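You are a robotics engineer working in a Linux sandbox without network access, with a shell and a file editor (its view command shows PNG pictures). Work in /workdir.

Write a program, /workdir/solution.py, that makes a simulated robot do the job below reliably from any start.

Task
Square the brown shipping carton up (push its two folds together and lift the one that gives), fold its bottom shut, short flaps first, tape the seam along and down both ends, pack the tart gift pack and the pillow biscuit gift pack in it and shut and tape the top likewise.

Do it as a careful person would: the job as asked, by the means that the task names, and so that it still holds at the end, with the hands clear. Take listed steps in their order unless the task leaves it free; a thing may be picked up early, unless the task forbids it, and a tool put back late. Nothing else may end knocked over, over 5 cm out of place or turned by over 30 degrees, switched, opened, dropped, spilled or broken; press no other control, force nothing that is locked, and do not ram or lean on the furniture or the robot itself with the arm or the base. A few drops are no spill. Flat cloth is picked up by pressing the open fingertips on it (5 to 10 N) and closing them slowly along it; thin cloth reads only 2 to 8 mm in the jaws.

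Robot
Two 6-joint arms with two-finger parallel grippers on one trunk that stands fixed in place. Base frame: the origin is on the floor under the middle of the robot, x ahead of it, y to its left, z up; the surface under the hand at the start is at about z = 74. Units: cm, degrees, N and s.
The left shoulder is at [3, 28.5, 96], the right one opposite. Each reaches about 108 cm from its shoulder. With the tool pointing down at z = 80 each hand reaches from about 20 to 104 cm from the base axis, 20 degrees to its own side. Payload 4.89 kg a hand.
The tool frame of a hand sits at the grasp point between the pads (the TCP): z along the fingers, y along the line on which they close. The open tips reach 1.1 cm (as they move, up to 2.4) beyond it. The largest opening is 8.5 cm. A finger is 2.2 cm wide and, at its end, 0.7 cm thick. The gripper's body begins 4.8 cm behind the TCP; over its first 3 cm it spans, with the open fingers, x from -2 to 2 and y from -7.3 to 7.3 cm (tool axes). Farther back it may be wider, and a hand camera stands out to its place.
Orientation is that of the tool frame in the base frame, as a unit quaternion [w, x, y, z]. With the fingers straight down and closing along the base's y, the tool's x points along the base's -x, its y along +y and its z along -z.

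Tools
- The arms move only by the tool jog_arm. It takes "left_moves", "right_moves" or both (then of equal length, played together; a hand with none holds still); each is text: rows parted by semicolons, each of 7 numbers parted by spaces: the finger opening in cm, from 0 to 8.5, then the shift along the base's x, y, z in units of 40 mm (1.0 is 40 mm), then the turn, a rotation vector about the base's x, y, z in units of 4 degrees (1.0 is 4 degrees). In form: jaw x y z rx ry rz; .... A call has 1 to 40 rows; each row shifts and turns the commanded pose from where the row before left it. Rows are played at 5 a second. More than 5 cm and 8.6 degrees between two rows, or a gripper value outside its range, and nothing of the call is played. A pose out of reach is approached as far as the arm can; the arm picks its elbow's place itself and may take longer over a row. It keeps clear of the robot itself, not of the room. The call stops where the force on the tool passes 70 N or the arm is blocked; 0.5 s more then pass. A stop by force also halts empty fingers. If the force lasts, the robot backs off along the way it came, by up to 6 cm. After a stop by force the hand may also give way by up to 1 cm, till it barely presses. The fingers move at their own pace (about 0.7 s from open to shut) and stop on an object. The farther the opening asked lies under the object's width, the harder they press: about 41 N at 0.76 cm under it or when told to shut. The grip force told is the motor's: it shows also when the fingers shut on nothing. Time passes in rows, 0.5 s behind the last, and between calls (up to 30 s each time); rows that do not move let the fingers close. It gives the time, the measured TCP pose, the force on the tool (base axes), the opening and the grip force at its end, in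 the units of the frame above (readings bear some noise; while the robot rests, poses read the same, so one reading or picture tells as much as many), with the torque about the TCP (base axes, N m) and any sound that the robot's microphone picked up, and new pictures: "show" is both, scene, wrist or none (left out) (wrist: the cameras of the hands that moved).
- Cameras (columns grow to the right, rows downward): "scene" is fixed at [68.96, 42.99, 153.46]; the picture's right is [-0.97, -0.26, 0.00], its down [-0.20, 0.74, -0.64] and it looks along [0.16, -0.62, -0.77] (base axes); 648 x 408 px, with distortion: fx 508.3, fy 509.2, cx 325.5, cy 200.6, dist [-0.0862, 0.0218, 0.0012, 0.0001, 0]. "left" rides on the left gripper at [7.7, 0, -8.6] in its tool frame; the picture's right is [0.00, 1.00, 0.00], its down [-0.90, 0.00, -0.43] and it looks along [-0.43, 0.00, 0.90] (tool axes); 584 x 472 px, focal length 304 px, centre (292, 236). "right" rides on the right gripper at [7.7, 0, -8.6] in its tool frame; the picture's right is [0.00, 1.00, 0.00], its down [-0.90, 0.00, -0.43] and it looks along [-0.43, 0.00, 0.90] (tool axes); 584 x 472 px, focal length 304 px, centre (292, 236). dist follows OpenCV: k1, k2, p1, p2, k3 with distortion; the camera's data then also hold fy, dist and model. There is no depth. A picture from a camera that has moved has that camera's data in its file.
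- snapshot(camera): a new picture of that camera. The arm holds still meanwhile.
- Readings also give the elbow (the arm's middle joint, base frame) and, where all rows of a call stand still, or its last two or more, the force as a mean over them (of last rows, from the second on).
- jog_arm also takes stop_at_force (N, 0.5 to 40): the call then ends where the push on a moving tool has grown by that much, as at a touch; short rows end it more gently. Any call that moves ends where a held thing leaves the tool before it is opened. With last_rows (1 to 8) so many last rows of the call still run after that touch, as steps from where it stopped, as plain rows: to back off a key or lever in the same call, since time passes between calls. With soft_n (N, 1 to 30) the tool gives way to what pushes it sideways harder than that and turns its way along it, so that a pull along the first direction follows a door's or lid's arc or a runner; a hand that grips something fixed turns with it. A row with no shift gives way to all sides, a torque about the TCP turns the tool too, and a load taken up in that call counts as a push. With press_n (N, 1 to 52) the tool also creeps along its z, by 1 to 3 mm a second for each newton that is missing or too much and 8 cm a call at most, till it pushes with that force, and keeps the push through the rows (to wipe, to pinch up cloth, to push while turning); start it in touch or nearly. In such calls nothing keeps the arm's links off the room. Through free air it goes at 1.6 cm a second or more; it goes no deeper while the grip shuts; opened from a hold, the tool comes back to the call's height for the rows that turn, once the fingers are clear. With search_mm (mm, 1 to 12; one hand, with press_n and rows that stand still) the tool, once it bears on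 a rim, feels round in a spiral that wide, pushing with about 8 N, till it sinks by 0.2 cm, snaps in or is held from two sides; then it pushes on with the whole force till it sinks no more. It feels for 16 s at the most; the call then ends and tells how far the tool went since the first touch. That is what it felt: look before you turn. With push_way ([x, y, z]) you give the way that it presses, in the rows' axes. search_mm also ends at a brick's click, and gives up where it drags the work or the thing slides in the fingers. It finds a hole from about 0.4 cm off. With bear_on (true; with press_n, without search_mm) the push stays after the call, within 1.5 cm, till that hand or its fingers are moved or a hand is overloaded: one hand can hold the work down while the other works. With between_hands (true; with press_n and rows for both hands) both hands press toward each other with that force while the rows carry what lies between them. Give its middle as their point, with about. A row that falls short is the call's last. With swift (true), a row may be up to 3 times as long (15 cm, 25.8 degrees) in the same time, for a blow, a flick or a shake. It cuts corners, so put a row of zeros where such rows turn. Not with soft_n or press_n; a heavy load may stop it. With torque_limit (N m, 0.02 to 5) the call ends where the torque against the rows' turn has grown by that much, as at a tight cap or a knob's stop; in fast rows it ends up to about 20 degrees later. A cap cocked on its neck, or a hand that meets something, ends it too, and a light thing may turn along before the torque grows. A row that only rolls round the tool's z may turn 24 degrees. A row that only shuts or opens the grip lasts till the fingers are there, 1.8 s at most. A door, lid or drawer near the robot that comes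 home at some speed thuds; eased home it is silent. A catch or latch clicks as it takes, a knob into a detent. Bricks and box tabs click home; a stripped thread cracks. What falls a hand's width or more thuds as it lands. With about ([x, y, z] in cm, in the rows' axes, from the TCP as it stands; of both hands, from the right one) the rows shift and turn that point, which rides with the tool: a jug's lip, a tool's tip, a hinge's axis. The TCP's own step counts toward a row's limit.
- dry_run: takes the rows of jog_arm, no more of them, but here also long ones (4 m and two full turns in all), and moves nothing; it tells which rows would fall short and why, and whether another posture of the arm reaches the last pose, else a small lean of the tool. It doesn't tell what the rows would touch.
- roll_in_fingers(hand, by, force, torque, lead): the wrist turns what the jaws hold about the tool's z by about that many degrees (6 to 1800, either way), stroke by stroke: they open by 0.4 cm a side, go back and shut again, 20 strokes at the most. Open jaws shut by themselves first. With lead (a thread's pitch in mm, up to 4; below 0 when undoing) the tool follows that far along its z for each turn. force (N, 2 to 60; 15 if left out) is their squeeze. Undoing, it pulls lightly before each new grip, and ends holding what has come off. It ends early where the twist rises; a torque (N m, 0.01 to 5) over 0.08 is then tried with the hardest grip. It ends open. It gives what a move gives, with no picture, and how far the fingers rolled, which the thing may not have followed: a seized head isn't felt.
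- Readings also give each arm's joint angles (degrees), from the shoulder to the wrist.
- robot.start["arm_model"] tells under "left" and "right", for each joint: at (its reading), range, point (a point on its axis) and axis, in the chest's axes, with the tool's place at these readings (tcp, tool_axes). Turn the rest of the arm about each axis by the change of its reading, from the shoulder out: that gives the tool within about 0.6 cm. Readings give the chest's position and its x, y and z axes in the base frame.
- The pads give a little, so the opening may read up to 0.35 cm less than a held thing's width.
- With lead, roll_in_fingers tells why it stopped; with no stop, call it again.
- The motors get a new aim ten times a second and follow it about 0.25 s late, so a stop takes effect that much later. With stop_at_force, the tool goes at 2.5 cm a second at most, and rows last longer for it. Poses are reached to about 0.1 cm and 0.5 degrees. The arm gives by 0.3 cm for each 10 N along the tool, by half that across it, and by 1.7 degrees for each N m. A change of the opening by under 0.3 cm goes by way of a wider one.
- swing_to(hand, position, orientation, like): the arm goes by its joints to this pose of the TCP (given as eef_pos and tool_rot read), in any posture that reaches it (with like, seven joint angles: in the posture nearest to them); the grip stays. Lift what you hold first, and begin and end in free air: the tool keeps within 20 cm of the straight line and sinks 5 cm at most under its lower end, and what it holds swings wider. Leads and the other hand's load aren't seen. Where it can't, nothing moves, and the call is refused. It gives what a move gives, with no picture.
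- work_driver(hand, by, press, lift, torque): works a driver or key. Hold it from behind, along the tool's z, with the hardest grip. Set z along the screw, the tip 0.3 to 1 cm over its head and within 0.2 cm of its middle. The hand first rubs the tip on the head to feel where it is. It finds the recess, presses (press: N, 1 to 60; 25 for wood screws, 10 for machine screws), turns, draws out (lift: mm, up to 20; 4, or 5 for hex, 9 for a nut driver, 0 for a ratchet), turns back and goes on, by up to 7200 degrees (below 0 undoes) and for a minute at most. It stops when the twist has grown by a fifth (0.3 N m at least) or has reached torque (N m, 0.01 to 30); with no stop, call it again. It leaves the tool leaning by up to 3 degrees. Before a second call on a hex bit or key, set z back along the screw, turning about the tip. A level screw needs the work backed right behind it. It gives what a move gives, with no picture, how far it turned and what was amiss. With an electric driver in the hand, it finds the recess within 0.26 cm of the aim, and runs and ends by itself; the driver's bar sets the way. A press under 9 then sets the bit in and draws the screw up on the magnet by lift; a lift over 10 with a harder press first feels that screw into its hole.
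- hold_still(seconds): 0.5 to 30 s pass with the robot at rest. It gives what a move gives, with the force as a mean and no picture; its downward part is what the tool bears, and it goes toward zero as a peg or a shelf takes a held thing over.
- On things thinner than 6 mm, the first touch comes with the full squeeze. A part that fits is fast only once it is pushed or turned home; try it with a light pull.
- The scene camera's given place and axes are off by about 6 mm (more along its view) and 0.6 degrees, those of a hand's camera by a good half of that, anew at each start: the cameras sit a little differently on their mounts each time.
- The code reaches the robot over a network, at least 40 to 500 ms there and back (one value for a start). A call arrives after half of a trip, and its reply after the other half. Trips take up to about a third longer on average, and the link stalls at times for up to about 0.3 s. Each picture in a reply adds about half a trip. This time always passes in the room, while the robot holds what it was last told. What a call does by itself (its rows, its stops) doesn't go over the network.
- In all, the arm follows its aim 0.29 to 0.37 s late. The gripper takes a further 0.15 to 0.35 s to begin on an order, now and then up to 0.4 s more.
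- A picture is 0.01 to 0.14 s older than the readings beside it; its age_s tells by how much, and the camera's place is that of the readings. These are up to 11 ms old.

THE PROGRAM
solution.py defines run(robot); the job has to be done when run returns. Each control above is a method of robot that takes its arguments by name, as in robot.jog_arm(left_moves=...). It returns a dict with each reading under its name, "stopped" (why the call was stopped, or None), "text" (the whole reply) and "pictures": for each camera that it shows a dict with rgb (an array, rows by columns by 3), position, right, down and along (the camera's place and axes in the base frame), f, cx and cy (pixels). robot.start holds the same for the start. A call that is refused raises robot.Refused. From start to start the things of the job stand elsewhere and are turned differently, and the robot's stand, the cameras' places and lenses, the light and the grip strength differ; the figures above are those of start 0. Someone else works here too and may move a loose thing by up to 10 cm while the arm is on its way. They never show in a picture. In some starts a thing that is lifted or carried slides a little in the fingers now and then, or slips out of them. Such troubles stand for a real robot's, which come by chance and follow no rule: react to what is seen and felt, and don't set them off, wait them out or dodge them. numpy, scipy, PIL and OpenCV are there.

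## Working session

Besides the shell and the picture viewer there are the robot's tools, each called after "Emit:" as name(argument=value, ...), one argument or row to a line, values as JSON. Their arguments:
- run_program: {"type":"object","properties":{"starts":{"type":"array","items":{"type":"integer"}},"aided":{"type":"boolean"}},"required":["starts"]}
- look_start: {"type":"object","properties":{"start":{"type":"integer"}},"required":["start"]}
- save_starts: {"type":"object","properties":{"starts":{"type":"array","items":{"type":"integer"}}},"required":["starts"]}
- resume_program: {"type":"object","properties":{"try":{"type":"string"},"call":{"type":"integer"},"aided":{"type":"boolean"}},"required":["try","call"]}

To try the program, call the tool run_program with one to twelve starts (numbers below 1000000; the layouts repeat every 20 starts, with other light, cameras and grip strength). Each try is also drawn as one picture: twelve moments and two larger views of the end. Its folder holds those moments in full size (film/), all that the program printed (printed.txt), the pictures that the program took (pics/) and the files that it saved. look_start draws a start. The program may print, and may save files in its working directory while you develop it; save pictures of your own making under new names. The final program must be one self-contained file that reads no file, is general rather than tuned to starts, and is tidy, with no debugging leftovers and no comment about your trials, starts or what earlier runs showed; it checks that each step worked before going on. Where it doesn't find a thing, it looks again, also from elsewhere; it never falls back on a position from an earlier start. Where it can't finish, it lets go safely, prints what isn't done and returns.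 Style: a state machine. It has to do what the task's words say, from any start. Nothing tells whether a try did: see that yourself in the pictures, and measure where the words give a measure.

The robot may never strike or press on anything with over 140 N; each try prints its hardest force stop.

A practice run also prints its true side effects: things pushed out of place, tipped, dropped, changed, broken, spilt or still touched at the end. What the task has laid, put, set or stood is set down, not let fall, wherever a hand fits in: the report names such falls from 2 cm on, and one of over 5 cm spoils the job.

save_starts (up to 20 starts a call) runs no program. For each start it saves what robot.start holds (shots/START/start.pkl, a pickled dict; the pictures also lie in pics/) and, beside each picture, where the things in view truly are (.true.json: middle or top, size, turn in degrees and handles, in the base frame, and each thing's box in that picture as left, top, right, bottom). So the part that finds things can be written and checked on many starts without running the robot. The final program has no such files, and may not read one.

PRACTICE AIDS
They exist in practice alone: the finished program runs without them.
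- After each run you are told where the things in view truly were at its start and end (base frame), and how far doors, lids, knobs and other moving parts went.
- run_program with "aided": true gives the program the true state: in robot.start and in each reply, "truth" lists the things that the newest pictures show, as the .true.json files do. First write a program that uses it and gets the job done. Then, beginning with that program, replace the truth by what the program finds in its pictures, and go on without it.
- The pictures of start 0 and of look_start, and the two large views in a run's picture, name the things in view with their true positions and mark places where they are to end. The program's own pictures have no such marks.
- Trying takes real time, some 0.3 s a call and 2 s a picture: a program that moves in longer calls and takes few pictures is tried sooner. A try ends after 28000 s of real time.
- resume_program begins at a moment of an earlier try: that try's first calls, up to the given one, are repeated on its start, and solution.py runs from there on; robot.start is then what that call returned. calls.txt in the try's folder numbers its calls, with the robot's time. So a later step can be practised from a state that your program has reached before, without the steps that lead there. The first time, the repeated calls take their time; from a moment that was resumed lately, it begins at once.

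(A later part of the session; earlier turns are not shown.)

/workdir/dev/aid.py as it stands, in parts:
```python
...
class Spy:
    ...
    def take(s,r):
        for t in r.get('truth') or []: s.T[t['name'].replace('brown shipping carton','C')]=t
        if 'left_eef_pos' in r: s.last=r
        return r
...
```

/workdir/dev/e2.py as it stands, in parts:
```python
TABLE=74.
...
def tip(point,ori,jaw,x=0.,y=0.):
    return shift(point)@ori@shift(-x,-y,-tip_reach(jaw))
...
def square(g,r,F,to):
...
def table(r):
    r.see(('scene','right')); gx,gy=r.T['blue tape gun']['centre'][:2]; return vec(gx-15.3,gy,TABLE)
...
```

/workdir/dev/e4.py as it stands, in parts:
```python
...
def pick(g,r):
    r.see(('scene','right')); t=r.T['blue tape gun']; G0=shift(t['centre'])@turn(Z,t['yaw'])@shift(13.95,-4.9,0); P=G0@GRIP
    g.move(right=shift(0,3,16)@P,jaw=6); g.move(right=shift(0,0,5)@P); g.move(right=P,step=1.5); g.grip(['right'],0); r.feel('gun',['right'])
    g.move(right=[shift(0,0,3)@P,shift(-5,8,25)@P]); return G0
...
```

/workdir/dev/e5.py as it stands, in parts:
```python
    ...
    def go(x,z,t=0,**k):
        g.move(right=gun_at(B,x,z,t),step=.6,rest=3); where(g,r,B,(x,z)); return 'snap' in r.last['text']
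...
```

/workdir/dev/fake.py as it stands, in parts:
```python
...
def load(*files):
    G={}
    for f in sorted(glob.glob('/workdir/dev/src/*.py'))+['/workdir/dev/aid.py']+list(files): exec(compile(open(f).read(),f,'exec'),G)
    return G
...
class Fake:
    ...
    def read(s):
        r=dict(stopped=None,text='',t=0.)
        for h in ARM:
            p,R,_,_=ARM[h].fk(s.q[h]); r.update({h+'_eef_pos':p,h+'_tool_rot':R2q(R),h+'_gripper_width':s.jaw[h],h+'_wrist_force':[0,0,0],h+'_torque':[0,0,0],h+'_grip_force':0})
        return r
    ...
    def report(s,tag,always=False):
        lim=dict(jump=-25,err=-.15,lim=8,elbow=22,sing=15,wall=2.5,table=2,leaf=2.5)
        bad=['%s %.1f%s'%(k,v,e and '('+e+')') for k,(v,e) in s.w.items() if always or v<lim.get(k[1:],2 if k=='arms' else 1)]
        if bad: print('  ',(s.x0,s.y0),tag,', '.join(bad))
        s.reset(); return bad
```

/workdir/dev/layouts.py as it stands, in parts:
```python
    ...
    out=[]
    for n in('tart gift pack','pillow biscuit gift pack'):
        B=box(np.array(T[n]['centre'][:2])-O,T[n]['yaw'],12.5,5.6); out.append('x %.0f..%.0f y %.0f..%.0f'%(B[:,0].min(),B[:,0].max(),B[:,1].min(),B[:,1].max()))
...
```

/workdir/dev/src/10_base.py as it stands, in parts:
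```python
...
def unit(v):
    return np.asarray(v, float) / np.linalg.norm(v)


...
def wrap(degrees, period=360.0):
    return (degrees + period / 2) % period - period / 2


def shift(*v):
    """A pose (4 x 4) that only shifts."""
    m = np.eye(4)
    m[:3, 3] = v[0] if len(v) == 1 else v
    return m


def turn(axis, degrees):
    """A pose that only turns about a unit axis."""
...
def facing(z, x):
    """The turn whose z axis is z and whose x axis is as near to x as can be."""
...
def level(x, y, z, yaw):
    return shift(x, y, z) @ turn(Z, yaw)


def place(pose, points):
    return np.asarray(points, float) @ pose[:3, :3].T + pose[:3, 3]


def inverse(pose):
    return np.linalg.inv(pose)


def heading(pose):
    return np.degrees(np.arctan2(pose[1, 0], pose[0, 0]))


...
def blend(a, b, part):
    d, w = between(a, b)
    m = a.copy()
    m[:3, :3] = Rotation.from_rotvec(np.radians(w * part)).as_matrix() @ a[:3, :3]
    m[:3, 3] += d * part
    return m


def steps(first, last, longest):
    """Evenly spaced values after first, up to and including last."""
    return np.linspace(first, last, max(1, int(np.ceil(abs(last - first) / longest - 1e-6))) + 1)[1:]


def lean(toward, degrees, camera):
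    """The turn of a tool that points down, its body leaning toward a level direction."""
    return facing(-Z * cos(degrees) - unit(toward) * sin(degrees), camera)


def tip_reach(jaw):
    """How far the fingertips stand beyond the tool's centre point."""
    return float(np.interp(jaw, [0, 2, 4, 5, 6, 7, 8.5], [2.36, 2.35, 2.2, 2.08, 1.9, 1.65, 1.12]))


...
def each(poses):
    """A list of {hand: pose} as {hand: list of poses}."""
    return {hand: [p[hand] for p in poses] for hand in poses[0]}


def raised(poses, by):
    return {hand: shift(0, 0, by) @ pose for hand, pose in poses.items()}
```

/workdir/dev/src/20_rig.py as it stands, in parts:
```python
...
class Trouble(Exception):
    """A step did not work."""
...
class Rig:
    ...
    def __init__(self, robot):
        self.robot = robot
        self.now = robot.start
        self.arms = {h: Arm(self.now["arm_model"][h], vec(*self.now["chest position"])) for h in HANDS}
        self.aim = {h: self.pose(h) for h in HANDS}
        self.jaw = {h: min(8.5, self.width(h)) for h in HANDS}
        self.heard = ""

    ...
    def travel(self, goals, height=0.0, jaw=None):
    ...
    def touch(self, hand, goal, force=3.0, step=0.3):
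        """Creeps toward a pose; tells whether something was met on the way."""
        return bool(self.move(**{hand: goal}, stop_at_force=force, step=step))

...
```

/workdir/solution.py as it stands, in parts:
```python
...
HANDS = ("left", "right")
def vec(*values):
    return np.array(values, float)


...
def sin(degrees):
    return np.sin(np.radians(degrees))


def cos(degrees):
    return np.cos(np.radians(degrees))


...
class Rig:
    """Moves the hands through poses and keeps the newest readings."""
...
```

```bash
cd /workdir && cat > dev/src/30_carton.py <<'EOF'
# ---------------------------------------------------------------- the carton's shape

CORNERS = np.array(list(itertools.product((-1, 1), repeat=3)), float)


class Carton:
    """Four walls and eight flaps.

    The frame sits in the middle of the tube: x along the long walls, z toward the bottom end.
    angle is that between the walls (2 flat, 90 square). flaps[end][wall] is how far a flap is
    folded in; end 0 is the bottom, walls 0 and 1 are the short ones, 2 and 3 the long ones.
    """

    def __init__(self, pose, angle=90.0, flaps=None):
        self.pose = pose
        self.angle = angle
        self.flaps = np.zeros((2, 4)) if flaps is None else np.array(flaps, float)

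    def wall(self, index):
        """A wall's frame in the middle of its board: x along it, y outward, z toward the bottom."""
        along = vec(cos(self.angle), sin(self.angle), 0) * SHORT / 2
        middle = (-X * LONG / 2, X * LONG / 2, -along, along)[index]
        yaw = (self.angle, self.angle + 180, 180, 0)[index]
        return self.pose @ shift(middle) @ turn(Z, yaw) @ shift(0, BOARD / 2, 0)

    def boards(self):
        """The eight corners of each wall and flap, as an array of 12 x 8 x 3."""
        boards = []
        for index in range(4):
            frame = self.wall(index)
            width, hinge = (SHORT, SHORT_HINGE) if index < 2 else (LONG, LONG_HINGE)
            boards.append(place(frame, CORNERS * [width / 2, BOARD / 2, hinge]))
            for end, sign in enumerate((1, -1)):
                flap = frame @ shift(0, 0, sign * hinge) @ turn(X, sign * self.flaps[end, index])
                boards.append(place(flap @ shift(0, 0, sign * FLAP / 2), CORNERS * [width / 2 - 0.2, BOARD / 2, FLAP / 2]))
        return np.array(boards)

    def posed(self, pose):
        return Carton(pose, self.angle, self.flaps)

    def resting(self, gap=0.0):
        """The same carton, moved up or down till it is that far above the table."""
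        return self.posed(shift(0, 0, TABLE + gap - self.boards()[..., 2].min()) @ self.pose)

    def footing(self):
        """A level frame in the middle of a standing carton, x along the seam and away from the robot."""
        return level(*self.pose[:3, 3], wrap(heading(self.pose), 180))


def lying(x, y, yaw, angle):
    """A carton that lies on a long wall; yaw is the direction of the fold that gives."""
    return Carton(level(x, y, 0, yaw) @ turn(X, 90), angle).resting()


EOF
cat > dev/src/40_eyes.py <<'EOF'
# ---------------------------------------------------------------- seeing

class Eyes:
    def __init__(self, robot):
        self.robot = robot

    def picture(self, camera):
        return self.robot.snapshot(camera=camera)["pictures"][camera]


EOF
cat > dev/src/50_job.py <<'EOF'
# ---------------------------------------------------------------- the job

# The tape gun's frame: the origin in the roller, x along the handle toward the roller, y toward the roll.
GUN_GRIP = shift(-20.8, 3.1, 0) @ facing(X - Z, -X - Z)
GUN_UPRIGHT = facing(-Y, -Z)
PACKS = ("tart", "pillow")


def viewpoint(target, toward, degrees, distance):
    """The tool pose from which a hand's camera sees a point, clear of its own fingers."""
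    orientation = lean(toward, degrees, toward)
    eye = vec(*target) - distance * place(orientation, [-sin(12), 0, cos(12)])
    return shift(eye) @ orientation @ shift(-7.7, 0, 8.6)


class Job:
    def __init__(self, robot):
        self.rig = Rig(robot)
        self.eyes = Eyes(robot)
        self.table = None       # near edge of the table, level with the tape gun
        self.gun = None
        self.carton = None
        self.packs = {}
        self.end = 0            # the end of the carton that is being shut: 0 bottom, 1 top
        self.to_pack = list(PACKS)

    # ------------------------------------------------------------ looking

    def look_at_carton(self):
        guess = self.carton
        tall = guess.angle > 15
        target = guess.pose[:3, 3]
        goals = {"left": viewpoint(target, vec(-0.3, 1, 0), 35 if tall else 25, 44),
                 "right": viewpoint(target, vec(-1, -0.9, 0), 30 if tall else 20, 44)}
        self.rig.travel(goals, height=guess.boards()[..., 2].max() + 6, jaw=8.5)
        self.carton = self.eyes.carton([self.eyes.picture(h) for h in HANDS], guess)
        return self.carton

    def survey(self):
        goals = {"left": viewpoint((80, -2, TABLE), vec(-1, 0.7, 0), 22, 55),
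                 "right": viewpoint((76, -36, TABLE), vec(-1, 0, 0), 15, 55)}
        self.rig.travel(goals, height=108, jaw=8.5)
        pictures = [self.eyes.picture(c) for c in (*HANDS, "scene")]
        self.table, self.gun, self.carton, self.packs = self.eyes.everything(pictures)
        return "lay out"

    # ------------------------------------------------------------ squaring the carton up

    def flat_frame(self):
        return level(*self.carton.pose[:2, 3], TABLE, heading(self.carton.pose))

    def lay_out(self):
        """Slides the flat carton to where both folds are free, the one that gives to the right."""
        goal = vec(self.table[0] + 5, self.table[1] + 24.5, -90)
        for _ in range(6):
            self.look_at_carton()
            now = vec(*self.carton.pose[:2, 3], heading(self.carton.pose))
            way = goal - now
            way[2] = wrap(way[2])
            if np.all(np.abs(way) < [1.5, 0.9, 3]):
                return "open"
            way[2] = np.clip(way[2], -48, 48)
            self.slide(now, way)
        raise Trouble("the flat carton would not slide into place")

    def slide(self, now, way):
        rig = self.rig
        start = level(now[0], now[1], TABLE, now[2])
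        spots = {h: place(turn(Z, -now[2] - way[2] / 2), [-1.5, 7.5 * SIDE[h], 0]) for h in HANDS}
        leans = {"left": lean(vec(-0.75, 0.66, 0), 30, -X), "right": lean(vec(-0.5, -1, 0), 5, -X)}

        def hands(at, depth):
            frame = level(at[0], at[1], TABLE, at[2])
            return {h: tip(place(frame, spots[h]) + depth[h] * Z, leans[h], 0) for h in HANDS}

        above = hands(now, {"left": 2.7, "right": 2.4})
        rig.travel(above, height=TABLE + 14, jaw=0)
        for hand in HANDS:
            if not rig.touch(hand, shift(0, 0, -2.6) @ above[hand]):
                raise Trouble("the flat carton was not felt under the fingers")
        zero = hands(now, dict.fromkeys(HANDS, 0))
        depth = {h: rig.aim[h][2, 3] - zero[h][2, 3] - 0.45 for h in HANDS}
        rig.go(**hands(now, depth), rest=2)
        rig.go(**each([hands(at, depth) for at in self.clear_slide(now, way)]), step=1.0, rest=2)
        rig.go(**raised(rig.aim, 6))
        self.carton = lying(*(now + way), self.carton.angle)

    def clear_slide(self, now, way):
        """The order of shifting and turning that keeps the flat carton farthest from the other things."""
        things = [(place(self.gun, [-10.2, 6.05, 0]), 5.8)] + [(place(self.gun, [x, 3.1, 0]), 1.7) for x in (-28, -22)]
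        things += [(place(p, [x, 0, 0]), 2.8) for p in self.packs.values() for x in (-4, 0, 4)]
        parts = steps(0, 1, 0.125)
        ways = [[now + way * t for t in steps(0, 1, 0.05)]]
        for order in itertools.permutations(np.diag(way)):
            ways.append([now + sum(order[:i]) + order[i] * t for i in range(3) for t in parts])

        def crowding(poses):
            worst = 0.0
            for x, y, yaw in poses:
                frame = inverse(level(x, y, 0, yaw))
                for point, radius in things:
                    gap = np.linalg.norm(np.maximum(np.abs(place(frame, point)[:2]) - [17.2, 12.2], 0))
                    worst = max(worst, radius - gap)
            return round(worst, 1)

        return min(ways, key=crowding)

    def open(self):
        """Pushes the two folds together and lifts the right one till the walls stand square."""
        rig = self.rig
        flat = self.flat_frame()
        across, jaw, fold = flat[:3, 0], 5.0, (LONG + SHORT) / 2

        def left(x, degrees=0.0):
            point = place(flat, [x, 0, 0.15 + 2 * FINGER * sin(degrees)])
            return tip(point, lean(-across, degrees, -across), jaw, x=-FINGER)

        def right(x, z=0.84):
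            return tip(place(flat, [x, 0, z]), lean(across, 20, across), jaw, x=-FINGER)

        beside = {"left": left(-fold - 1.1), "right": right(fold + 1.3)}
        rig.travel(raised(beside, 7), height=TABLE + 16, jaw=jaw)
        rig.go(**raised(beside, 1.5), step=1.5)
        if rig.move(**beside, step=0.4, stop_at_force=4):
            raise Trouble("a finger met something beside the folds")
        rig.go(left=left(-fold), step=0.5)
        if not rig.touch("right", right(fold - 2), force=5, step=0.15):
            raise Trouble("the folds were not felt")
        met = (place(rig.aim["right"], [-FINGER, 0, tip_reach(jaw)]) - flat[:3, 3]) @ across
        if abs(met - fold) > 0.7:
            raise Trouble("the folds were not where they were seen")
        rig.move(left=left(-fold), right=[right(met - 0.5), right(met - 0.6, 2.4), right(met - 1.2, 2.5)],
                 step=0.3, rest=3)

        carry = vec(max(69.0, self.table[0] + 5), self.table[1] + 24.5, TABLE) - flat[:3, 3]

        def pinch(angle, carried):
            degrees = np.interp(angle, [45, 80], [0, 26])
            height = 0.15 + 2 * FINGER * sin(degrees)
            out = BOARD * sin(angle) if height < 0.6 else (BOARD - (height - BOARD) * cos(angle)) / sin(angle)
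            squeeze = np.interp(angle, [8, 25, 45, 90], [1.1, 0.7, 0.4, 0.25])
            x = met - SHORT * (1 - cos(angle)) - squeeze * cos(angle / 2)
            z = BOARD + SHORT * sin(angle) - 0.8 * squeeze * sin(angle / 2)
            return {"left": shift(carry * carried) @ left(-fold - out, degrees), "right": shift(carry * carried) @ right(x, z)}

        rig.move(**each([pinch(a, 0) for a in steps(9, 24, 3)]), rest=2)
        if rig.force("left") @ across < -30:
            raise Trouble("the folds did not give")
        self.follow([pinch(a, 0) for a in steps(24, 45, 3)] + [pinch(45, t) for t in steps(0, 1, 0.1)])
        self.follow([pinch(a, 1) for a in steps(45, 90, 3)], rest=20)
        self.follow([pinch(a, 1) for a in steps(90, 45, 3)])
        rig.move(left=shift(Z - 1.5 * across) @ rig.aim["left"], right=shift(2.5 * across) @ rig.aim["right"],
                 jaw=jaw + 0.6, step=0.5)
        self.carton = lying(*place(shift(carry) @ flat, [-SHORT / 2 * (1 - cos(45)), 0, 0])[:2], heading(flat), 45)
        return "stand"

    def follow(self, poses, **options):
        """Takes both hands through poses, and goes on where open fingers merely lost touch."""
        for _ in range(4):
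            stopped = self.rig.move(**each(poses), **options)
            if not stopped:
                return
            if "left the tool" not in stopped:
                break
            gaps = [sum(np.linalg.norm(p[h][:3, 3] - self.rig.aim[h][:3, 3]) for h in HANDS) for p in poses]
            poses = poses[int(np.argmin(gaps)):]
        raise Trouble("a move was " + stopped.split(";")[0])

    @staticmethod
    def flap_grips(carton, bend=0.0):
        """The hands on the two short bottom flaps, bent toward the left wall's side by a part of 30 degrees."""
        grips = {}
        for hand, index, along, slant, most in (("left", 0, 1.0, 40, 30), ("right", 1, -2.0, 35, 25)):
            wall = carton.wall(index) @ turn(Z, -90 * SIDE[hand])
            grips[hand] = (wall @ shift(0, along, SHORT_HINGE) @ turn(Y, -most * bend) @ shift(0, 0, FLAP - 1.3)
                           @ facing(-Z * cos(slant) - Y * sin(slant), -Y))
        return grips

    def stand(self):
        """Takes the tube by its short bottom flaps, creases it square and stands it bottom up."""
        rig = self.rig
        carton = self.look_at_carton()
        if carton.angle < 15:
            raise Trouble("the carton is still flat")
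        grips = self.flap_grips(carton)
        rig.travel({h: grips[h] @ shift(0, 0, -6) for h in HANDS}, height=TABLE + 24, jaw=4)
        rig.go(**grips, step=1.5)
        rig.grip(HANDS, 0)
        self.check_flap_grips()

        held = lying(carton.pose[0, 3], self.table[1] + 31, -90, 90).resting(2).pose
        self.carry([Carton(blend(carton.pose, held, t), carton.angle + (90 - carton.angle) * t).resting(2 * t ** 0.5)
                    for t in steps(0, 1, 0.1)])
        self.carry([Carton(held, a) for a in steps(90, 136, 5)], rest=35)
        self.carry([Carton(held, a) for a in steps(136, 90, 5)])

        stood = Carton(level(*self.work_place(), 0, -20)).resting()
        parts = steps(0, 1, 0.05)
        rig.go(**each([self.flap_grips(Carton(blend(held, stood.pose, t)).resting(2 - t), t) for t in parts]))
        self.check_flap_grips()
        grips = self.flap_grips(stood, 1)
        rig.go(**grips, step=0.4)
        grips = self.flap_grips(stood, 0.5)
        rig.go(**grips, rest=2)
        rig.grip(["right"], 4)
        rig.go(right=[grips["right"] @ shift(0, 0, -5), shift(0, -12, 8) @ grips["right"] @ shift(0, 0, -5)])
        rig.go(left=self.flap_grips(stood)["left"], swing=4)
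        rig.grip(["left"], 4)
        rig.go(left=rig.aim["left"] @ shift(0, 0, -8))
        self.carton = stood
        return "fold short"

    def work_place(self):
        return max(66.0, self.table[0] + 8), self.table[1] + 31.5

    def carry(self, cartons, rest=0):
        self.rig.go(**each([self.flap_grips(c) for c in cartons]), rest=rest)
        self.check_flap_grips()

    def check_flap_grips(self):
        if not all(0.15 < self.rig.width(h) < 0.9 for h in HANDS):
            raise Trouble("a short flap is not in the fingers")

    # ------------------------------------------------------------ shutting an end

    def fold_short(self):
        """Folds both short flaps in, well beyond level, till they stay down."""
        rig = self.rig
        frame = self.look_at_carton().footing() @ shift(0, 0, SHORT_HINGE)

        def hands(angle):
            poses = {}
            for hand, sign, degrees in (("left", -1, 15), ("right", 1, 5)):
                point = vec(sign * (LONG / 2 - 5.3 * sin(angle) + BOARD * cos(angle)), 0, 5.3 * cos(angle) + BOARD * sin(angle))
                edge = FINGER * np.clip((angle - 90 - degrees) / 10, -1, 1)
                poses[hand] = frame @ tip(point, lean(sign * X, degrees, sign * X), 0, x=edge)
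            return poses

        deepest = (145, 138)[self.end]
        rig.travel(hands(-22), height=frame[2, 3] + FLAP + 6, jaw=0)
        rig.go(**each([hands(a) for a in steps(-22, deepest, 6)]), rest=3)
        rig.wait(20)
        rig.go(**each([hands(a) for a in steps(deepest, 115, 8)]))
        rig.go(**raised(rig.aim, 14))
        self.carton.flaps[self.end, :2] = 88
        return "fold long"

    def fold_long(self):
        """Folds both long flaps down; the left hand ends up holding them, astride the seam."""
        rig = self.rig
        frame = self.look_at_carton().footing() @ shift(0, 0, LONG_HINGE)

        def on_flap(sign, angle, radius, x=0.0):
            return vec(x, sign * ((SHORT + BOARD) / 2 - radius * sin(angle) + BOARD / 2 * cos(angle)),
                       radius * cos(angle) + BOARD / 2 * sin(angle))

        def left(angle, x=0.0, y=0.0):
            return frame @ tip(on_flap(1, angle, 6.0, x) + y * Y, lean(-X, 20, -X), 4, x=FINGER, y=-2.7)

        def right(angle):
            radius = np.interp(angle, [0, 55], [5.5, 4.3])
            return frame @ tip(on_flap(-1, angle, radius), lean(-Y, 35, -Y), 0, x=FINGER * np.clip((angle - 55) / 10, -1, 1))

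        first = min(self.carton.flaps[self.end, 2:].min(), 0) - 14
        rig.travel({"left": left(first), "right": right(first)}, height=frame[2, 3] + FLAP + 6, jaw={"left": 4, "right": 0})
        angles = steps(first, 55, 5)
        rig.go(left=[left(a) for a in angles], right=[right(a) for a in angles], rest=2)
        rig.go(right=[right(a) for a in steps(55, 93, 5)], rest=2)
        rig.go(left=[left(a, x=-6 * (a - 55) / 32) for a in steps(55, 87, 4)])
        rig.go(left=[left(87, -6, -3.6), left(95, -6, -3.6)], step=0.6, rest=3)
        rig.go(right=[shift(0, 0, 3) @ rig.aim["right"], shift(0, -8, 12) @ rig.aim["right"]], rest=2)
        self.carton.flaps[self.end] = 90
        return "take gun"

    # ------------------------------------------------------------ taping

    def take_gun(self):
        rig = self.rig
        middle = place(self.gun, [-14, 4, 0])
        rig.travel({"right": viewpoint(middle, vec(-1, 0.25, 0), 8, 36)}, height=rig.aim["right"][2, 3], jaw=7)
        self.gun = self.eyes.gun([self.eyes.picture("right")], self.gun)
        grip = self.gun_grip()
        rig.travel({"right": shift(0, 0, 7) @ grip})
        self.eyes.gun([self.eyes.picture("right")], self.gun)
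        rig.go(right=grip, step=1.5)
        rig.grip(["right"], 0, rest=8)
        if not 1.8 < rig.width("right") < 2.9:
            raise Trouble("the tape gun's handle is not in the fingers")
        rig.go(right=[shift(0, 0, 3) @ grip, shift(-3, 6, 22) @ grip])
        return "tape"

    def gun_grip(self):
        """The hand on the handle of the lying gun, swung a little away from the wall."""
        grip = self.gun @ GUN_GRIP
        return shift(grip[:3, 3]) @ turn(Z, -10) @ shift(-grip[:3, 3]) @ grip

    def tape(self):
        """Rolls one strip up the far end, along the seam and down the near end."""
        rig = self.rig
        frame = self.carton.footing() @ shift(0, 0, LONG_HINGE + BOARD / 2)
        end = LONG / 2 + BOARD
        error = np.zeros(3)     # where the roller really is in the gun's frame, learnt from the touches

        def gun(point, tilt):
            return frame @ shift(point) @ turn(Y, -tilt) @ GUN_UPRIGHT @ shift(-error)

        def pressing(x, z, slope, tilt, force):
            """The gun with its roller on a spot of the carton, aimed as deep as that force needs."""
            normal = vec(sin(slope), 0, cos(slope))
            pose = gun(vec(x, 0, z) + ROLLER * normal, tilt)
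            push = pose[:3, :3].T @ frame[:3, :3] @ normal * force
            return pose @ shift(-push * [0.045, 0.13, 0]) @ GUN_GRIP

        def roll(spots, force):
            """Rolls through spots (x, z, slope, tilt) and corrects the aim by what is felt at the last."""
            x, z, slope, tilt = spots[-1]
            normal = frame[:3, :3] @ vec(sin(slope), 0, cos(slope))
            for _ in range(6):
                rig.go(right=[pressing(*spot, force) for spot in spots], step=0.6, swing=3, rest=3)
                spots = spots[-1:]
                felt = (rig.force("right") - weight) @ normal
                pose = rig.pose("right") @ inverse(GUN_GRIP)
                gap = (place(pose, error) - place(frame, [x, 0, z])) @ normal - ROLLER
                print("roll", x, z, slope, tilt, "felt %.1f gap %.2f" % (felt, gap), error.round(2))
                error[:] += pose[:3, :3].T @ normal * (-gap if felt > 1.5 else 0.3 - gap)
                if felt > 1.5:
                    return
            raise Trouble("the roller does not meet the carton")

        rig.travel({"right": gun(vec(6, 0, 7), 0) @ GUN_GRIP}, height=rig.aim["right"][2, 3])
        rig.go(right=gun(vec(6, 0, 4), 0) @ GUN_GRIP, rest=4)
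        self.eyes.roller(self.eyes.picture("left"), rig.pose("right") @ inverse(GUN_GRIP))
        rig.go(right=[gun(vec(end + 3, 0, z), 0) @ GUN_GRIP for z in (3.5, -TAPE_END)], step=1.5, rest=4)
        weight = rig.force("right")
        roll([(end, -TAPE_END, 90, 0)], 4)
        roll([(end, -0.8, 90, 0)], 4)
        roll([(end, 0, 90, 0), (end, 0, 65, 0), (end, 0, 40, 0)], 4)
        roll([(end, 0, 20, 0), (end, 0, 0, 0), (end - 1.5, 0, 0, 0)], 6)
        roll([(2.5, 0, 0, 0)], 7)

        # The tape now holds the flaps: the left hand makes way and steadies the carton from the side.
        aside = frame @ tip(vec(-2, 5.3, 0), lean(Y, 35, Y), 4.6, x=FINGER)
        lifted = shift(0, 0, 2.5) @ rig.aim["left"]
        rig.go(left=[lifted, shift(frame[:3, :3] @ vec(-2, 7, 1)) @ lifted, shift(0, 0, 2) @ aside], jaw=4.6)
        rig.go(left=shift(0, 0, -0.55) @ aside, step=0.5, rest=2)

        for first, last in ((2.5, -1), (-1, -4), (-4, -7), (-7, 0.5 - end)):
            roll([(x, 0, 0, np.interp(-x, [1, 9], [0, 55])) for x in steps(first, last, 0.6)], 6)
        roll([(-end, 0, 0, 55), (-end, 0, -25, 55)], 4)
        roll([(-end, 0, -50, 55)], 4)
        roll([(-end, 0, -72, 55)], 3)
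        roll([(-end, 0, -90, 55), (-end, -0.8, -90, 55)], 3)
        roll([(-end, -3, -90, 55)], 4)
        roll([(-end, -TAPE_END, -90, 55)], 4)
        rig.heard = ""
        rig.go(right=[pressing(-end, -TAPE_END, -90, 40, 4)], swing=3)
        rig.go(right=[gun(vec(-end - x, 0, z), 38) @ GUN_GRIP for x, z in ((4, -TAPE_END), (9, -2))], step=1.0)
        rig.go(left=shift(0, 0, 4) @ rig.aim["left"], jaw=5.4, step=1.0)
        return "put gun back"

    def put_gun_back(self):
        rig = self.rig
        rig.travel({"left": viewpoint(self.carton.pose[:3, 3], vec(-0.3, 1, 0), 35, 44)})
        grip = self.gun_grip()
        rig.go(right=shift(0, -8, 4) @ rig.aim["right"])
        rig.travel({"right": shift(0, 0, 3) @ grip}, height=TABLE + 32)
        rig.touch("right", shift(0, 0, -1) @ grip, force=3)
        rig.grip(["right"], 7)
        rig.go(right=shift(0, 0, 10) @ rig.aim["right"], step=1.5)
        return "check seam"

    def check_seam(self):
        self.look_at_carton()
        return "turn over" if self.end == 0 else "finish"

    # ------------------------------------------------------------ turning over and packing

    def turn_over(self):
        """Clamps the long walls between the hands and rolls the carton over by a quarter."""
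        rig = self.rig
        carton = self.carton
        axis = carton.pose[:3, 1] * np.sign(carton.pose[1, 1])
        yaw = np.degrees(np.arctan2(-axis[0], axis[1]))
        bottom = carton.pose[:3, 2]
        start = level(*(carton.pose[:3, 3] + bottom * (1.0 if bottom[2] > 0.7 else -2.0)), yaw)
        inside = inverse(start) @ carton.pose

        def hands(frame, half):
            return {h: frame @ turn(Y, -57) @ tip(SIDE[h] * half * Y, lean(SIDE[h] * Y, degrees, SIDE[h] * Y), 6, x=-FINGER)
                    for h, degrees in zip(HANDS, (48, 30))}

        wall = SHORT / 2 + BOARD
        rig.travel(hands(start, wall + 2.5), height=carton.boards()[..., 2].max() + 5, jaw=6)
        rig.go(**hands(start, wall + 0.8), step=1.0)
        if not rig.move(**hands(start, wall - 1.0), step=0.2, stop_at_force=4):
            raise Trouble("the carton was not felt between the hands")
        half = np.mean([SIDE[h] * place(inverse(start) @ rig.aim[h], [-FINGER, 0, tip_reach(6)])[1] for h in HANDS])
        rig.go(**hands(start, half - 0.45), rest=3)
        print("clamp", half, rig.force("left"), rig.force("right"))

        goal = level(*self.work_place(), 0, -6) @ turn(Y, 90) @ inside
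        way = [carton.posed(blend(carton.pose, goal, t)).resting(min(1, 10 * t)) for t in steps(0, 1, 0.05)]
        self.follow([hands(c.pose @ inverse(inside), half - 0.45) for c in way], rest=2)
        print("clamp", half, rig.force("left"), rig.force("right"))
        self.carton = way[-1].resting()
        last = self.carton.pose @ inverse(inside)
        rig.move(**hands(last, half - 0.45), step=0.3, rest=2)
        rig.move(**hands(last, wall + 2.5), jaw=6.6, step=0.5)
        self.look_at_carton()
        if self.carton.pose[2, 2] > -0.7:
            return "turn over"
        self.end = 1
        return "spread"

    def spread(self):
        """Bends the long top flaps outward, to let the hand and its camera in."""
        rig = self.rig
        frame = self.carton.footing() @ shift(0, 0, LONG_HINGE)

        def hands(angle):
            point = vec(0, SHORT / 2 + 5.6 * sin(angle), 5.6 * cos(angle))
            return {h: frame @ tip(point * [1, SIDE[h], 1], lean(SIDE[h] * Y, degrees, SIDE[h] * Y), 0, x=FINGER)
                    for h, degrees in zip(HANDS, (20, 10))}

        rig.travel(hands(-16), height=frame[2, 3] + FLAP + 6, jaw=0)
        rig.go(**each([hands(a) for a in steps(-16, 55, 6)]), rest=10)
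        rig.go(**each([hands(a) for a in steps(55, 10, 8)]))
        self.carton.flaps[1, 2:] = -27
        return "take pack"

    def pack_grip(self, pack):
        """The left hand's grip on a pack that leaves the most room to the joints and to the other things."""
        obstacles = [self.carton.boards().reshape(-1, 3), self.carton.boards().mean(1)]
        obstacles += [place(self.packs[n], CORNERS * PACK / 2) for n in self.to_pack[1:]]
        obstacles = np.vstack(obstacles)
        hand = np.array([(0, 5.5, -5), (0, -5.5, -5), (8, 0, -10), (-4, 0, -10), (0, 0, -14), (0, 0, -20)], float)

        def grip(flip, yaw, tilt):
            return pack @ shift(0, 0, PACK[2] / 2 - 0.2) @ turn(Z, flip + yaw) @ turn(X, tilt) @ lean(-X, 12, X)

        def cost(choice):
            pose = grip(*choice)
            gap = np.linalg.norm(place(pose, hand)[:, None] - obstacles, axis=2).min()
            spare = self.rig.arms["left"].spare(shift(0, 0, 5) @ pose)
            return abs(choice[1]) + abs(choice[2]) + 20 * max(0, 4.5 - gap) + 5 * max(0, 10 - spare) + 500 * (spare < 0)

        return grip(*min(itertools.product((0, 180), (0, -12, 12), (0, -10, 10, -20, 20)), key=cost))

    def take_pack(self):
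        rig = self.rig
        self.look_at_carton()
        name = self.to_pack[0]
        middle = self.packs[name][:3, 3]
        toward = unit((rig.arms["left"].points[0] - middle) * [1, 1, 0])
        rig.travel({"left": viewpoint(middle, toward, 22, 32)}, height=TABLE + 24)
        self.packs[name] = self.eyes.pack([self.eyes.picture("left")], name, self.packs[name])
        grip = self.pack_grip(self.packs[name])
        rig.travel({"left": shift(0, 0, 7) @ grip}, height=TABLE + 20)
        self.eyes.pack([self.eyes.picture("left")], name, self.packs[name])
        rig.go(left=grip, step=1.0)
        rig.grip(["left"], 4.2, rest=8)
        rig.go(left=shift(0, 0, 5) @ grip, step=1.0, rest=2)
        print("pack", rig.width("left"), rig.force("left"), rig.now["left_grip_force"])
        if not 5.0 < rig.width("left") < 6.2:
            raise Trouble("the %s pack is not in the fingers" % name)
        return "put pack"

    def put_pack(self):
        rig = self.rig
        sign = 1 if len(self.to_pack) == 2 else -1
        frame = self.carton.footing()
        floor = TABLE + 2 * BOARD
        tilt = 15
        height = PACK[2] / 2 * cos(tilt) + PACK[1] / 2 * sin(tilt)
        pack = level(*place(frame, [sign * 4.3, 0, 0])[:2], floor + height, heading(frame)) @ turn(Y, -sign * tilt) @ turn(Z, -90)
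        goal = pack @ shift(0, 0, PACK[2] / 2 - 0.2) @ lean(-X, 12, X)
        inward = -sign * frame[:3, 0]
        above = shift(16 * Z + 3 * inward) @ goal
        rig.travel({"left": above}, height=TABLE + 25)
        self.eyes.pack([self.eyes.picture("left")], self.to_pack[0], None)
        rig.go(left=shift(0, 0, 5) @ goal, step=1.0)
        rig.touch("left", shift(0, 0, -1.5) @ goal, force=4)
        print("put", rig.aim["left"][2, 3] - goal[2, 3], rig.force("left"))
        rig.grip(["left"], 6.6)
        rig.go(left=[rig.aim["left"] @ shift(0, 0, -4), shift(0, 0, 3) @ above], step=1.0)
        self.packs[self.to_pack.pop(0)] = pack
        return "take pack" if self.to_pack else "fold short"

    def finish(self):
        return None


def run(robot):
    job = Job(robot)
    state = "survey"
    while state:
        state = getattr(job, state.replace(" ", "_"))()
EOF
python3 - <<'EOF'
s=open('/workdir/dev/src/50_job.py').read()
s=s.replace("        start = level(now[0], now[1], TABLE, now[2])\n","")
open('/workdir/dev/src/50_job.py','w').write(s)
EOF
cat > dev/t3.py <<'EOF'
"""kinematic dry run of the whole job on all layouts, perfect sight"""
from fake import *
import json,pickle
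G=load(); globals().update({k:v for k,v in G.items() if not k.startswith('__')})
G['print']=lambda *a:None
def layout(n):
    T={}
    for c in('scene','left','right'):
        for t in json.load(open(f'/workdir/shots/{n}/pics/000_{c}.true.json'))['things']: T[t['name']]=t
    g=T['blue tape gun']; c=T['brown shipping carton']; m=place(level(*c['centre'],c['yaw']),[7,0,0])
    return vec(g['centre'][0]-15.3,g['centre'][1]),level(*g['centre'],g['yaw'])@shift(13.95,-4.9,0),lying(m[0],m[1],c['yaw'],2),{k:level(*T[n]['centre'],T[n]['yaw']) for k,n in(('tart','tart gift pack'),('pillow','pillow biscuit gift pack'))}
class Blind:
    def __init__(s,L): s.L=L
    def picture(s,c): return None
    def everything(s,p): return s.L
    def carton(s,p,g): return g
    def gun(s,p,g): return g
    def pack(s,p,n,g): return g
    def __getattr__(s,n): return lambda *a,**k:None
class FRig(Rig):
    def move(s,left=None,right=None,**k):
        if 'stop_at_force' in k and s.state!='open-down':
            f={'open':.62,'turn over':.5,'lay out':.55,'put pack':.77,'put gun back':.75}.get(s.state,1)
            if s.state=='open' and left is not None: return super().move(left,right)
            super().move(*[None if w is None else blend(s.aim[h],w,f) for h,w in zip(HANDS,(left,right))]); return 'touch'
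        return super().move(left,right,**k)
    def width(s,h): return {'stand':.35,'take gun':2.2,'tape':2.2,'take pack':5.5,'put pack':5.5}.get(getattr(s,'state',''),8.5)
    def force(s,h):
        return vec(0,0,0)
    def wait(s,t): pass
src=open('/workdir/dev/src/50_job.py').read().replace('felt > 1.5','True'); exec(src,G); Job=G['Job']
for n in map(int,sys.argv[1:]) if sys.argv[1:] else range(20):
    L=layout(n); f=Fake(tuple(L[0].round(1).tolist())); f.start.update(arm_model=kin.M); f.start['chest position']=[0,0,96]
    j=Job(f); j.rig=FRig(f); j.eyes=Blind(L); st='survey'; print('layout',n)
    while st:
        j.rig.state=st
        try: nx=getattr(j,st.replace(' ','_'))()
        except Trouble as e: print('  ',st,'TROUBLE',e); break
        f.report(st+str(j.end)); st=nx
EOF
python3 - <<'EOF'
s=open('/workdir/dev/fake.py').read()
s=s.replace("h+'_grip_force':0})","h+'_grip_force':0,h+'_joint angles':list(np.insert(s.q[h],2,0))})")
s=s.replace("print('  ',(s.x0,s.y0),tag,","print('  ',tag+':',").replace("wall=2.5,table=2,leaf=2.5","wall=1,table=1,leaf=1").replace("elbow=22","elbow=14").replace("lim=8,","lim=3,").replace("sing=15","sing=10").replace("2 if k=='arms'","1.5 if k=='arms'")
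open('/workdir/dev/fake.py','w').write(s)
EOF
cd dev; time python3 t3.py 19 10 11 5
```

```text
layout 19
   open TROUBLE the folds were not where they were seen
layout 10
   open TROUBLE the folds were not where they were seen
layout 11
   open TROUBLE the folds were not where they were seen
layout 5
   open TROUBLE the folds were not where they were seen
real	0m6.540s
user	0m6.108s
sys	0m0.236s
```

```bash
cd /workdir && ls dev dev/src && wc -l dev/src/*.py && cat dev/src/10_base.py dev/src/20_rig.py
```

```text
dev:
__pycache__
aid.py
build.py
cam.py
e1.py
e2.py
e3.py
e4.py
e5.py
fake.py
kin.py
last.sh
layouts.py
lib.py
map.py
mont.py
src
t1.py
t2.py
t3.py

dev/src:
10_base.py
20_rig.py
30_carton.py
40_eyes.py
50_job.py
  131 dev/src/10_base.py
  149 dev/src/20_rig.py
   54 dev/src/30_carton.py
   10 dev/src/40_eyes.py
  496 dev/src/50_job.py
  840 total
import itertools

import cv2
import numpy as np
from scipy import ndimage, optimize
from scipy.spatial.transform import Rotation

# ---------------------------------------------------------------- sizes (cm)

TABLE = 74.0                        # height of the table top
LONG, SHORT = 20.0, 14.0            # the carton's walls, from fold to fold
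BOARD = 0.35
FLAP = 7.15
LONG_HINGE, SHORT_HINGE = 5.05, 4.65    # the flaps' creases, from the middle of the walls
PACK = np.array([12.5, 5.6, 3.8])
ROLLER = 1.1                        # radius of the tape gun's roller
TAPE_WIDTH = 4.8
TAPE_END = 5.5                      # how far the tape goes down each end
FINGER = 1.1                        # half the width of a finger


# ---------------------------------------------------------------- geometry

X, Y, Z = np.eye(3)
HANDS = ("left", "right")
SIDE = {"left": 1, "right": -1}


def vec(*values):
    return np.array(values, float)


def unit(v):
    return np.asarray(v, float) / np.linalg.norm(v)


def sin(degrees):
    return np.sin(np.radians(degrees))


def cos(degrees):
    return np.cos(np.radians(degrees))


def wrap(degrees, period=360.0):
    return (degrees + period / 2) % period - period / 2


def shift(*v):
    """A pose (4 x 4) that only shifts."""
    m = np.eye(4)
    m[:3, 3] = v[0] if len(v) == 1 else v
    return m


def turn(axis, degrees):
    """A pose that only turns about a unit axis."""
    x, y, z = axis
    cross = np.array([[0, -z, y], [z, 0, -x], [-y, x, 0]])
    m = np.eye(4)
    m[:3, :3] += sin(degrees) * cross + (1 - cos(degrees)) * cross @ cross
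    return m


def facing(z, x):
    """The turn whose z axis is z and whose x axis is as near to x as can be."""
    z = unit(z)
    x = unit(x - z * np.dot(x, z))
    m = np.eye(4)
    m[:3, :3] = np.stack([x, np.cross(z, x), z], 1)
    return m


def level(x, y, z, yaw):
    return shift(x, y, z) @ turn(Z, yaw)


def place(pose, points):
    return np.asarray(points, float) @ pose[:3, :3].T + pose[:3, 3]


def inverse(pose):
    return np.linalg.inv(pose)


def heading(pose):
    return np.degrees(np.arctan2(pose[1, 0], pose[0, 0]))


def between(a, b):
    """Shift and rotation vector (degrees) that lead from pose a to pose b."""
    return b[:3, 3] - a[:3, 3], np.degrees(Rotation.from_matrix(b[:3, :3] @ a[:3, :3].T).as_rotvec())


def blend(a, b, part):
    d, w = between(a, b)
    m = a.copy()
    m[:3, :3] = Rotation.from_rotvec(np.radians(w * part)).as_matrix() @ a[:3, :3]
    m[:3, 3] += d * part
    return m


def steps(first, last, longest):
    """Evenly spaced values after first, up to and including last."""
    return np.linspace(first, last, max(1, int(np.ceil(abs(last - first) / longest - 1e-6))) + 1)[1:]


def lean(toward, degrees, camera):
    """The turn of a tool that points down, its body leaning toward a level direction."""
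    return facing(-Z * cos(degrees) - unit(toward) * sin(degrees), camera)


def tip_reach(jaw):
    """How far the fingertips stand beyond the tool's centre point."""
    return float(np.interp(jaw, [0, 2, 4, 5, 6, 7, 8.5], [2.36, 2.35, 2.2, 2.08, 1.9, 1.65, 1.12]))


def tip(point, orientation, jaw, x=0.0, y=0.0):
    """The tool pose that puts the spot (x, y) of the fingertips' end on a point."""
    return shift(point) @ orientation @ shift(-x, -y, -tip_reach(jaw))


def each(poses):
    """A list of {hand: pose} as {hand: list of poses}."""
    return {hand: [p[hand] for p in poses] for hand in poses[0]}


def raised(poses, by):
    return {hand: shift(0, 0, by) @ pose for hand, pose in poses.items()}


# ---------------------------------------------------------------- the two arms

class Trouble(Exception):
    """A step did not work."""


class Arm:
    """One arm's chain of joints, to foresee what it can reach."""

    def __init__(self, model, chest):
        self.at = np.array(model["at"], float)
        self.low, self.high = np.array(model["range"], float).T
        self.points = np.array(model["point"], float) + chest
        self.axes = np.array(model["axis"], float)
        self.tool = shift(np.array(model["tcp"]) + chest)
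        self.tool[:3, :3] = np.array(model["tool_axes"]).T

    def forward(self, angles):
        """The tool's pose, and a point on each joint's axis and that axis."""
        m, points, axes = np.eye(4), [], []
        for point, axis, by in zip(self.points, self.axes, angles - self.at):
            points.append(place(m, point))
            axes.append(m[:3, :3] @ axis)
            m = m @ shift(point) @ turn(axis, by) @ shift(-point)
        return m @ self.tool, np.array(points), np.array(axes)

    def solve(self, goal):
        """Joint angles for a tool pose in the arm's usual posture, and by how much they miss it."""
        angles = self.at.copy()
        for _ in range(60):
            pose, points, axes = self.forward(angles)
            d, w = between(pose, goal)
            miss = np.r_[d, 20 * np.radians(w)]
            if np.linalg.norm(miss) < 0.05:
                break
            slope = np.vstack([np.cross(axes, pose[:3, 3] - points).T, 20 * axes.T])
            step = np.degrees(np.linalg.solve(slope.T @ slope + np.eye(len(angles)), slope.T @ miss))
            angles += step * min(1, 12 / np.abs(step[:-1]).max())
            angles[:-1] = np.clip(angles[:-1], self.low[:-1], self.high[:-1])
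        angles[-1] = wrap(angles[-1])
        return angles, np.linalg.norm(miss)

    def spare(self, goal):
        """Degrees left to the nearest joint stop or to a stretched elbow; below 0 if out of reach."""
        angles, miss = self.solve(goal)
        room = np.minimum(angles - self.low, self.high - angles)
        room[3] -= 12
        return -miss if miss > 0.1 else room[self.high > self.low].min()


class Rig:
    """Moves the hands through poses and keeps the newest readings."""

    def __init__(self, robot):
        self.robot = robot
        self.now = robot.start
        self.arms = {h: Arm(self.now["arm_model"][h], vec(*self.now["chest position"])) for h in HANDS}
        self.aim = {h: self.pose(h) for h in HANDS}
        self.jaw = {h: min(8.5, self.width(h)) for h in HANDS}
        self.heard = ""

    def pose(self, hand):
        w, x, y, z = self.now[hand + "_tool_rot"]
        m = shift(self.now[hand + "_eef_pos"])
        m[:3, :3] = Rotation.from_quat([x, y, z, w]).as_matrix()
        return m

    def force(self, hand):
        return vec(*self.now.get(hand + "_mean force", self.now[hand + "_wrist_force"]))

    def width(self, hand):
        return float(self.now[hand + "_gripper_width"])

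    def move(self, left=None, right=None, jaw=None, step=3.0, swing=6.0, rest=0, **options):
        """Goes through a pose or a list of poses with one hand or both; tells why it stopped, if it did.

        jaw is one opening for the moving hands, or one for each by name. step (cm) and swing
        (degrees) are the longest row; rest rows stand still at the end.
        """
        ways = {h: [w] if isinstance(w, np.ndarray) else list(w)
                for h, w in zip(HANDS, (left, right)) if w is not None}
        if jaw is not None:
            self.jaw.update(jaw if isinstance(jaw, dict) else {h: jaw for h in ways})
        at = {h: self.aim[h] for h in ways}
        rows = []
        for i in range(max(len(w) for w in ways.values())):
            to = {h: w[min(i, len(w) - 1)] for h, w in ways.items()}
            gaps = [between(at[h], to[h]) for h in ways]
            count = max(max(np.linalg.norm(d) / step, np.linalg.norm(w) / swing) for d, w in gaps)
            parts = steps(0, 1, 1 / max(count, 1))
            rows += [{h: blend(at[h], to[h], part) for h in ways} for part in parts]
            at = to
        rows += [at] * rest
        for batch in np.array_split(rows, (len(rows) + 39) // 40):
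            stopped = self._play(batch, options)
            if stopped:
                return stopped
        return None

    def _play(self, rows, options):
        moves = {}
        for hand in rows[0]:
            lines = []
            for row in rows:
                d, w = between(self.aim[hand], row[hand])
                lines.append(" ".join("%.5f" % v for v in (self.jaw[hand], *(d / 4), *(w / 4))))
                self.aim[hand] = row[hand]
            moves[hand + "_moves"] = "; ".join(lines)
        self.now = self.robot.jog_arm(**moves, **options)
        self.heard += " ".join(line for line in self.now["text"].split("\n") if line.startswith("heard"))
        if self.now["stopped"] or "out of reach" in self.now["text"]:
            self.aim = {h: self.pose(h) for h in HANDS}
        return self.now["stopped"]

    def go(self, left=None, right=None, **options):
        """A move that has to get through."""
        stopped = self.move(left, right, **options)
        if stopped:
            raise Trouble("a move was " + stopped.split(";")[0])

    def way(self, hand, goal, height):
        """Up, across at a height and down again, rolling the way that the wrist's stops allow."""
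        start = self.aim[hand]
        roll = self.now[hand + "_joint angles"][-1] - self.arms[hand].solve(goal)[0][-1]
        roll *= -np.sign(self.arms[hand].axes[-1] @ self.arms[hand].tool[:3, 2])
        first, last = (shift(0, 0, max(0, height - p[2, 3])) @ p for p in (start, goal))
        parts = np.linspace(0, 1, 5)
        return [blend(first, last @ turn(Z, -roll), t) @ turn(Z, roll * t) for t in parts] + [goal]

    def travel(self, goals, height=0.0, jaw=None):
        for attempt in range(2):
            ways = {h: self.way(h, goal, height) for h, goal in goals.items()}
            stopped = self.move(**ways, jaw=jaw, step=4.0, swing=8.0)
            if not stopped or "left the tool" not in stopped or any(self.jaw[h] == 0 for h in goals):
                break
        if stopped:
            raise Trouble("a move was " + stopped.split(";")[0])

    def touch(self, hand, goal, force=3.0, step=0.3):
        """Creeps toward a pose; tells whether something was met on the way."""
        return bool(self.move(**{hand: goal}, stop_at_force=force, step=step))

    def grip(self, hands, jaw, rest=6):
        self.move(**{h: self.aim[h] for h in hands}, jaw=jaw, rest=rest)

    def wait(self, seconds):
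        self.now = self.robot.hold_still(seconds=seconds)
```

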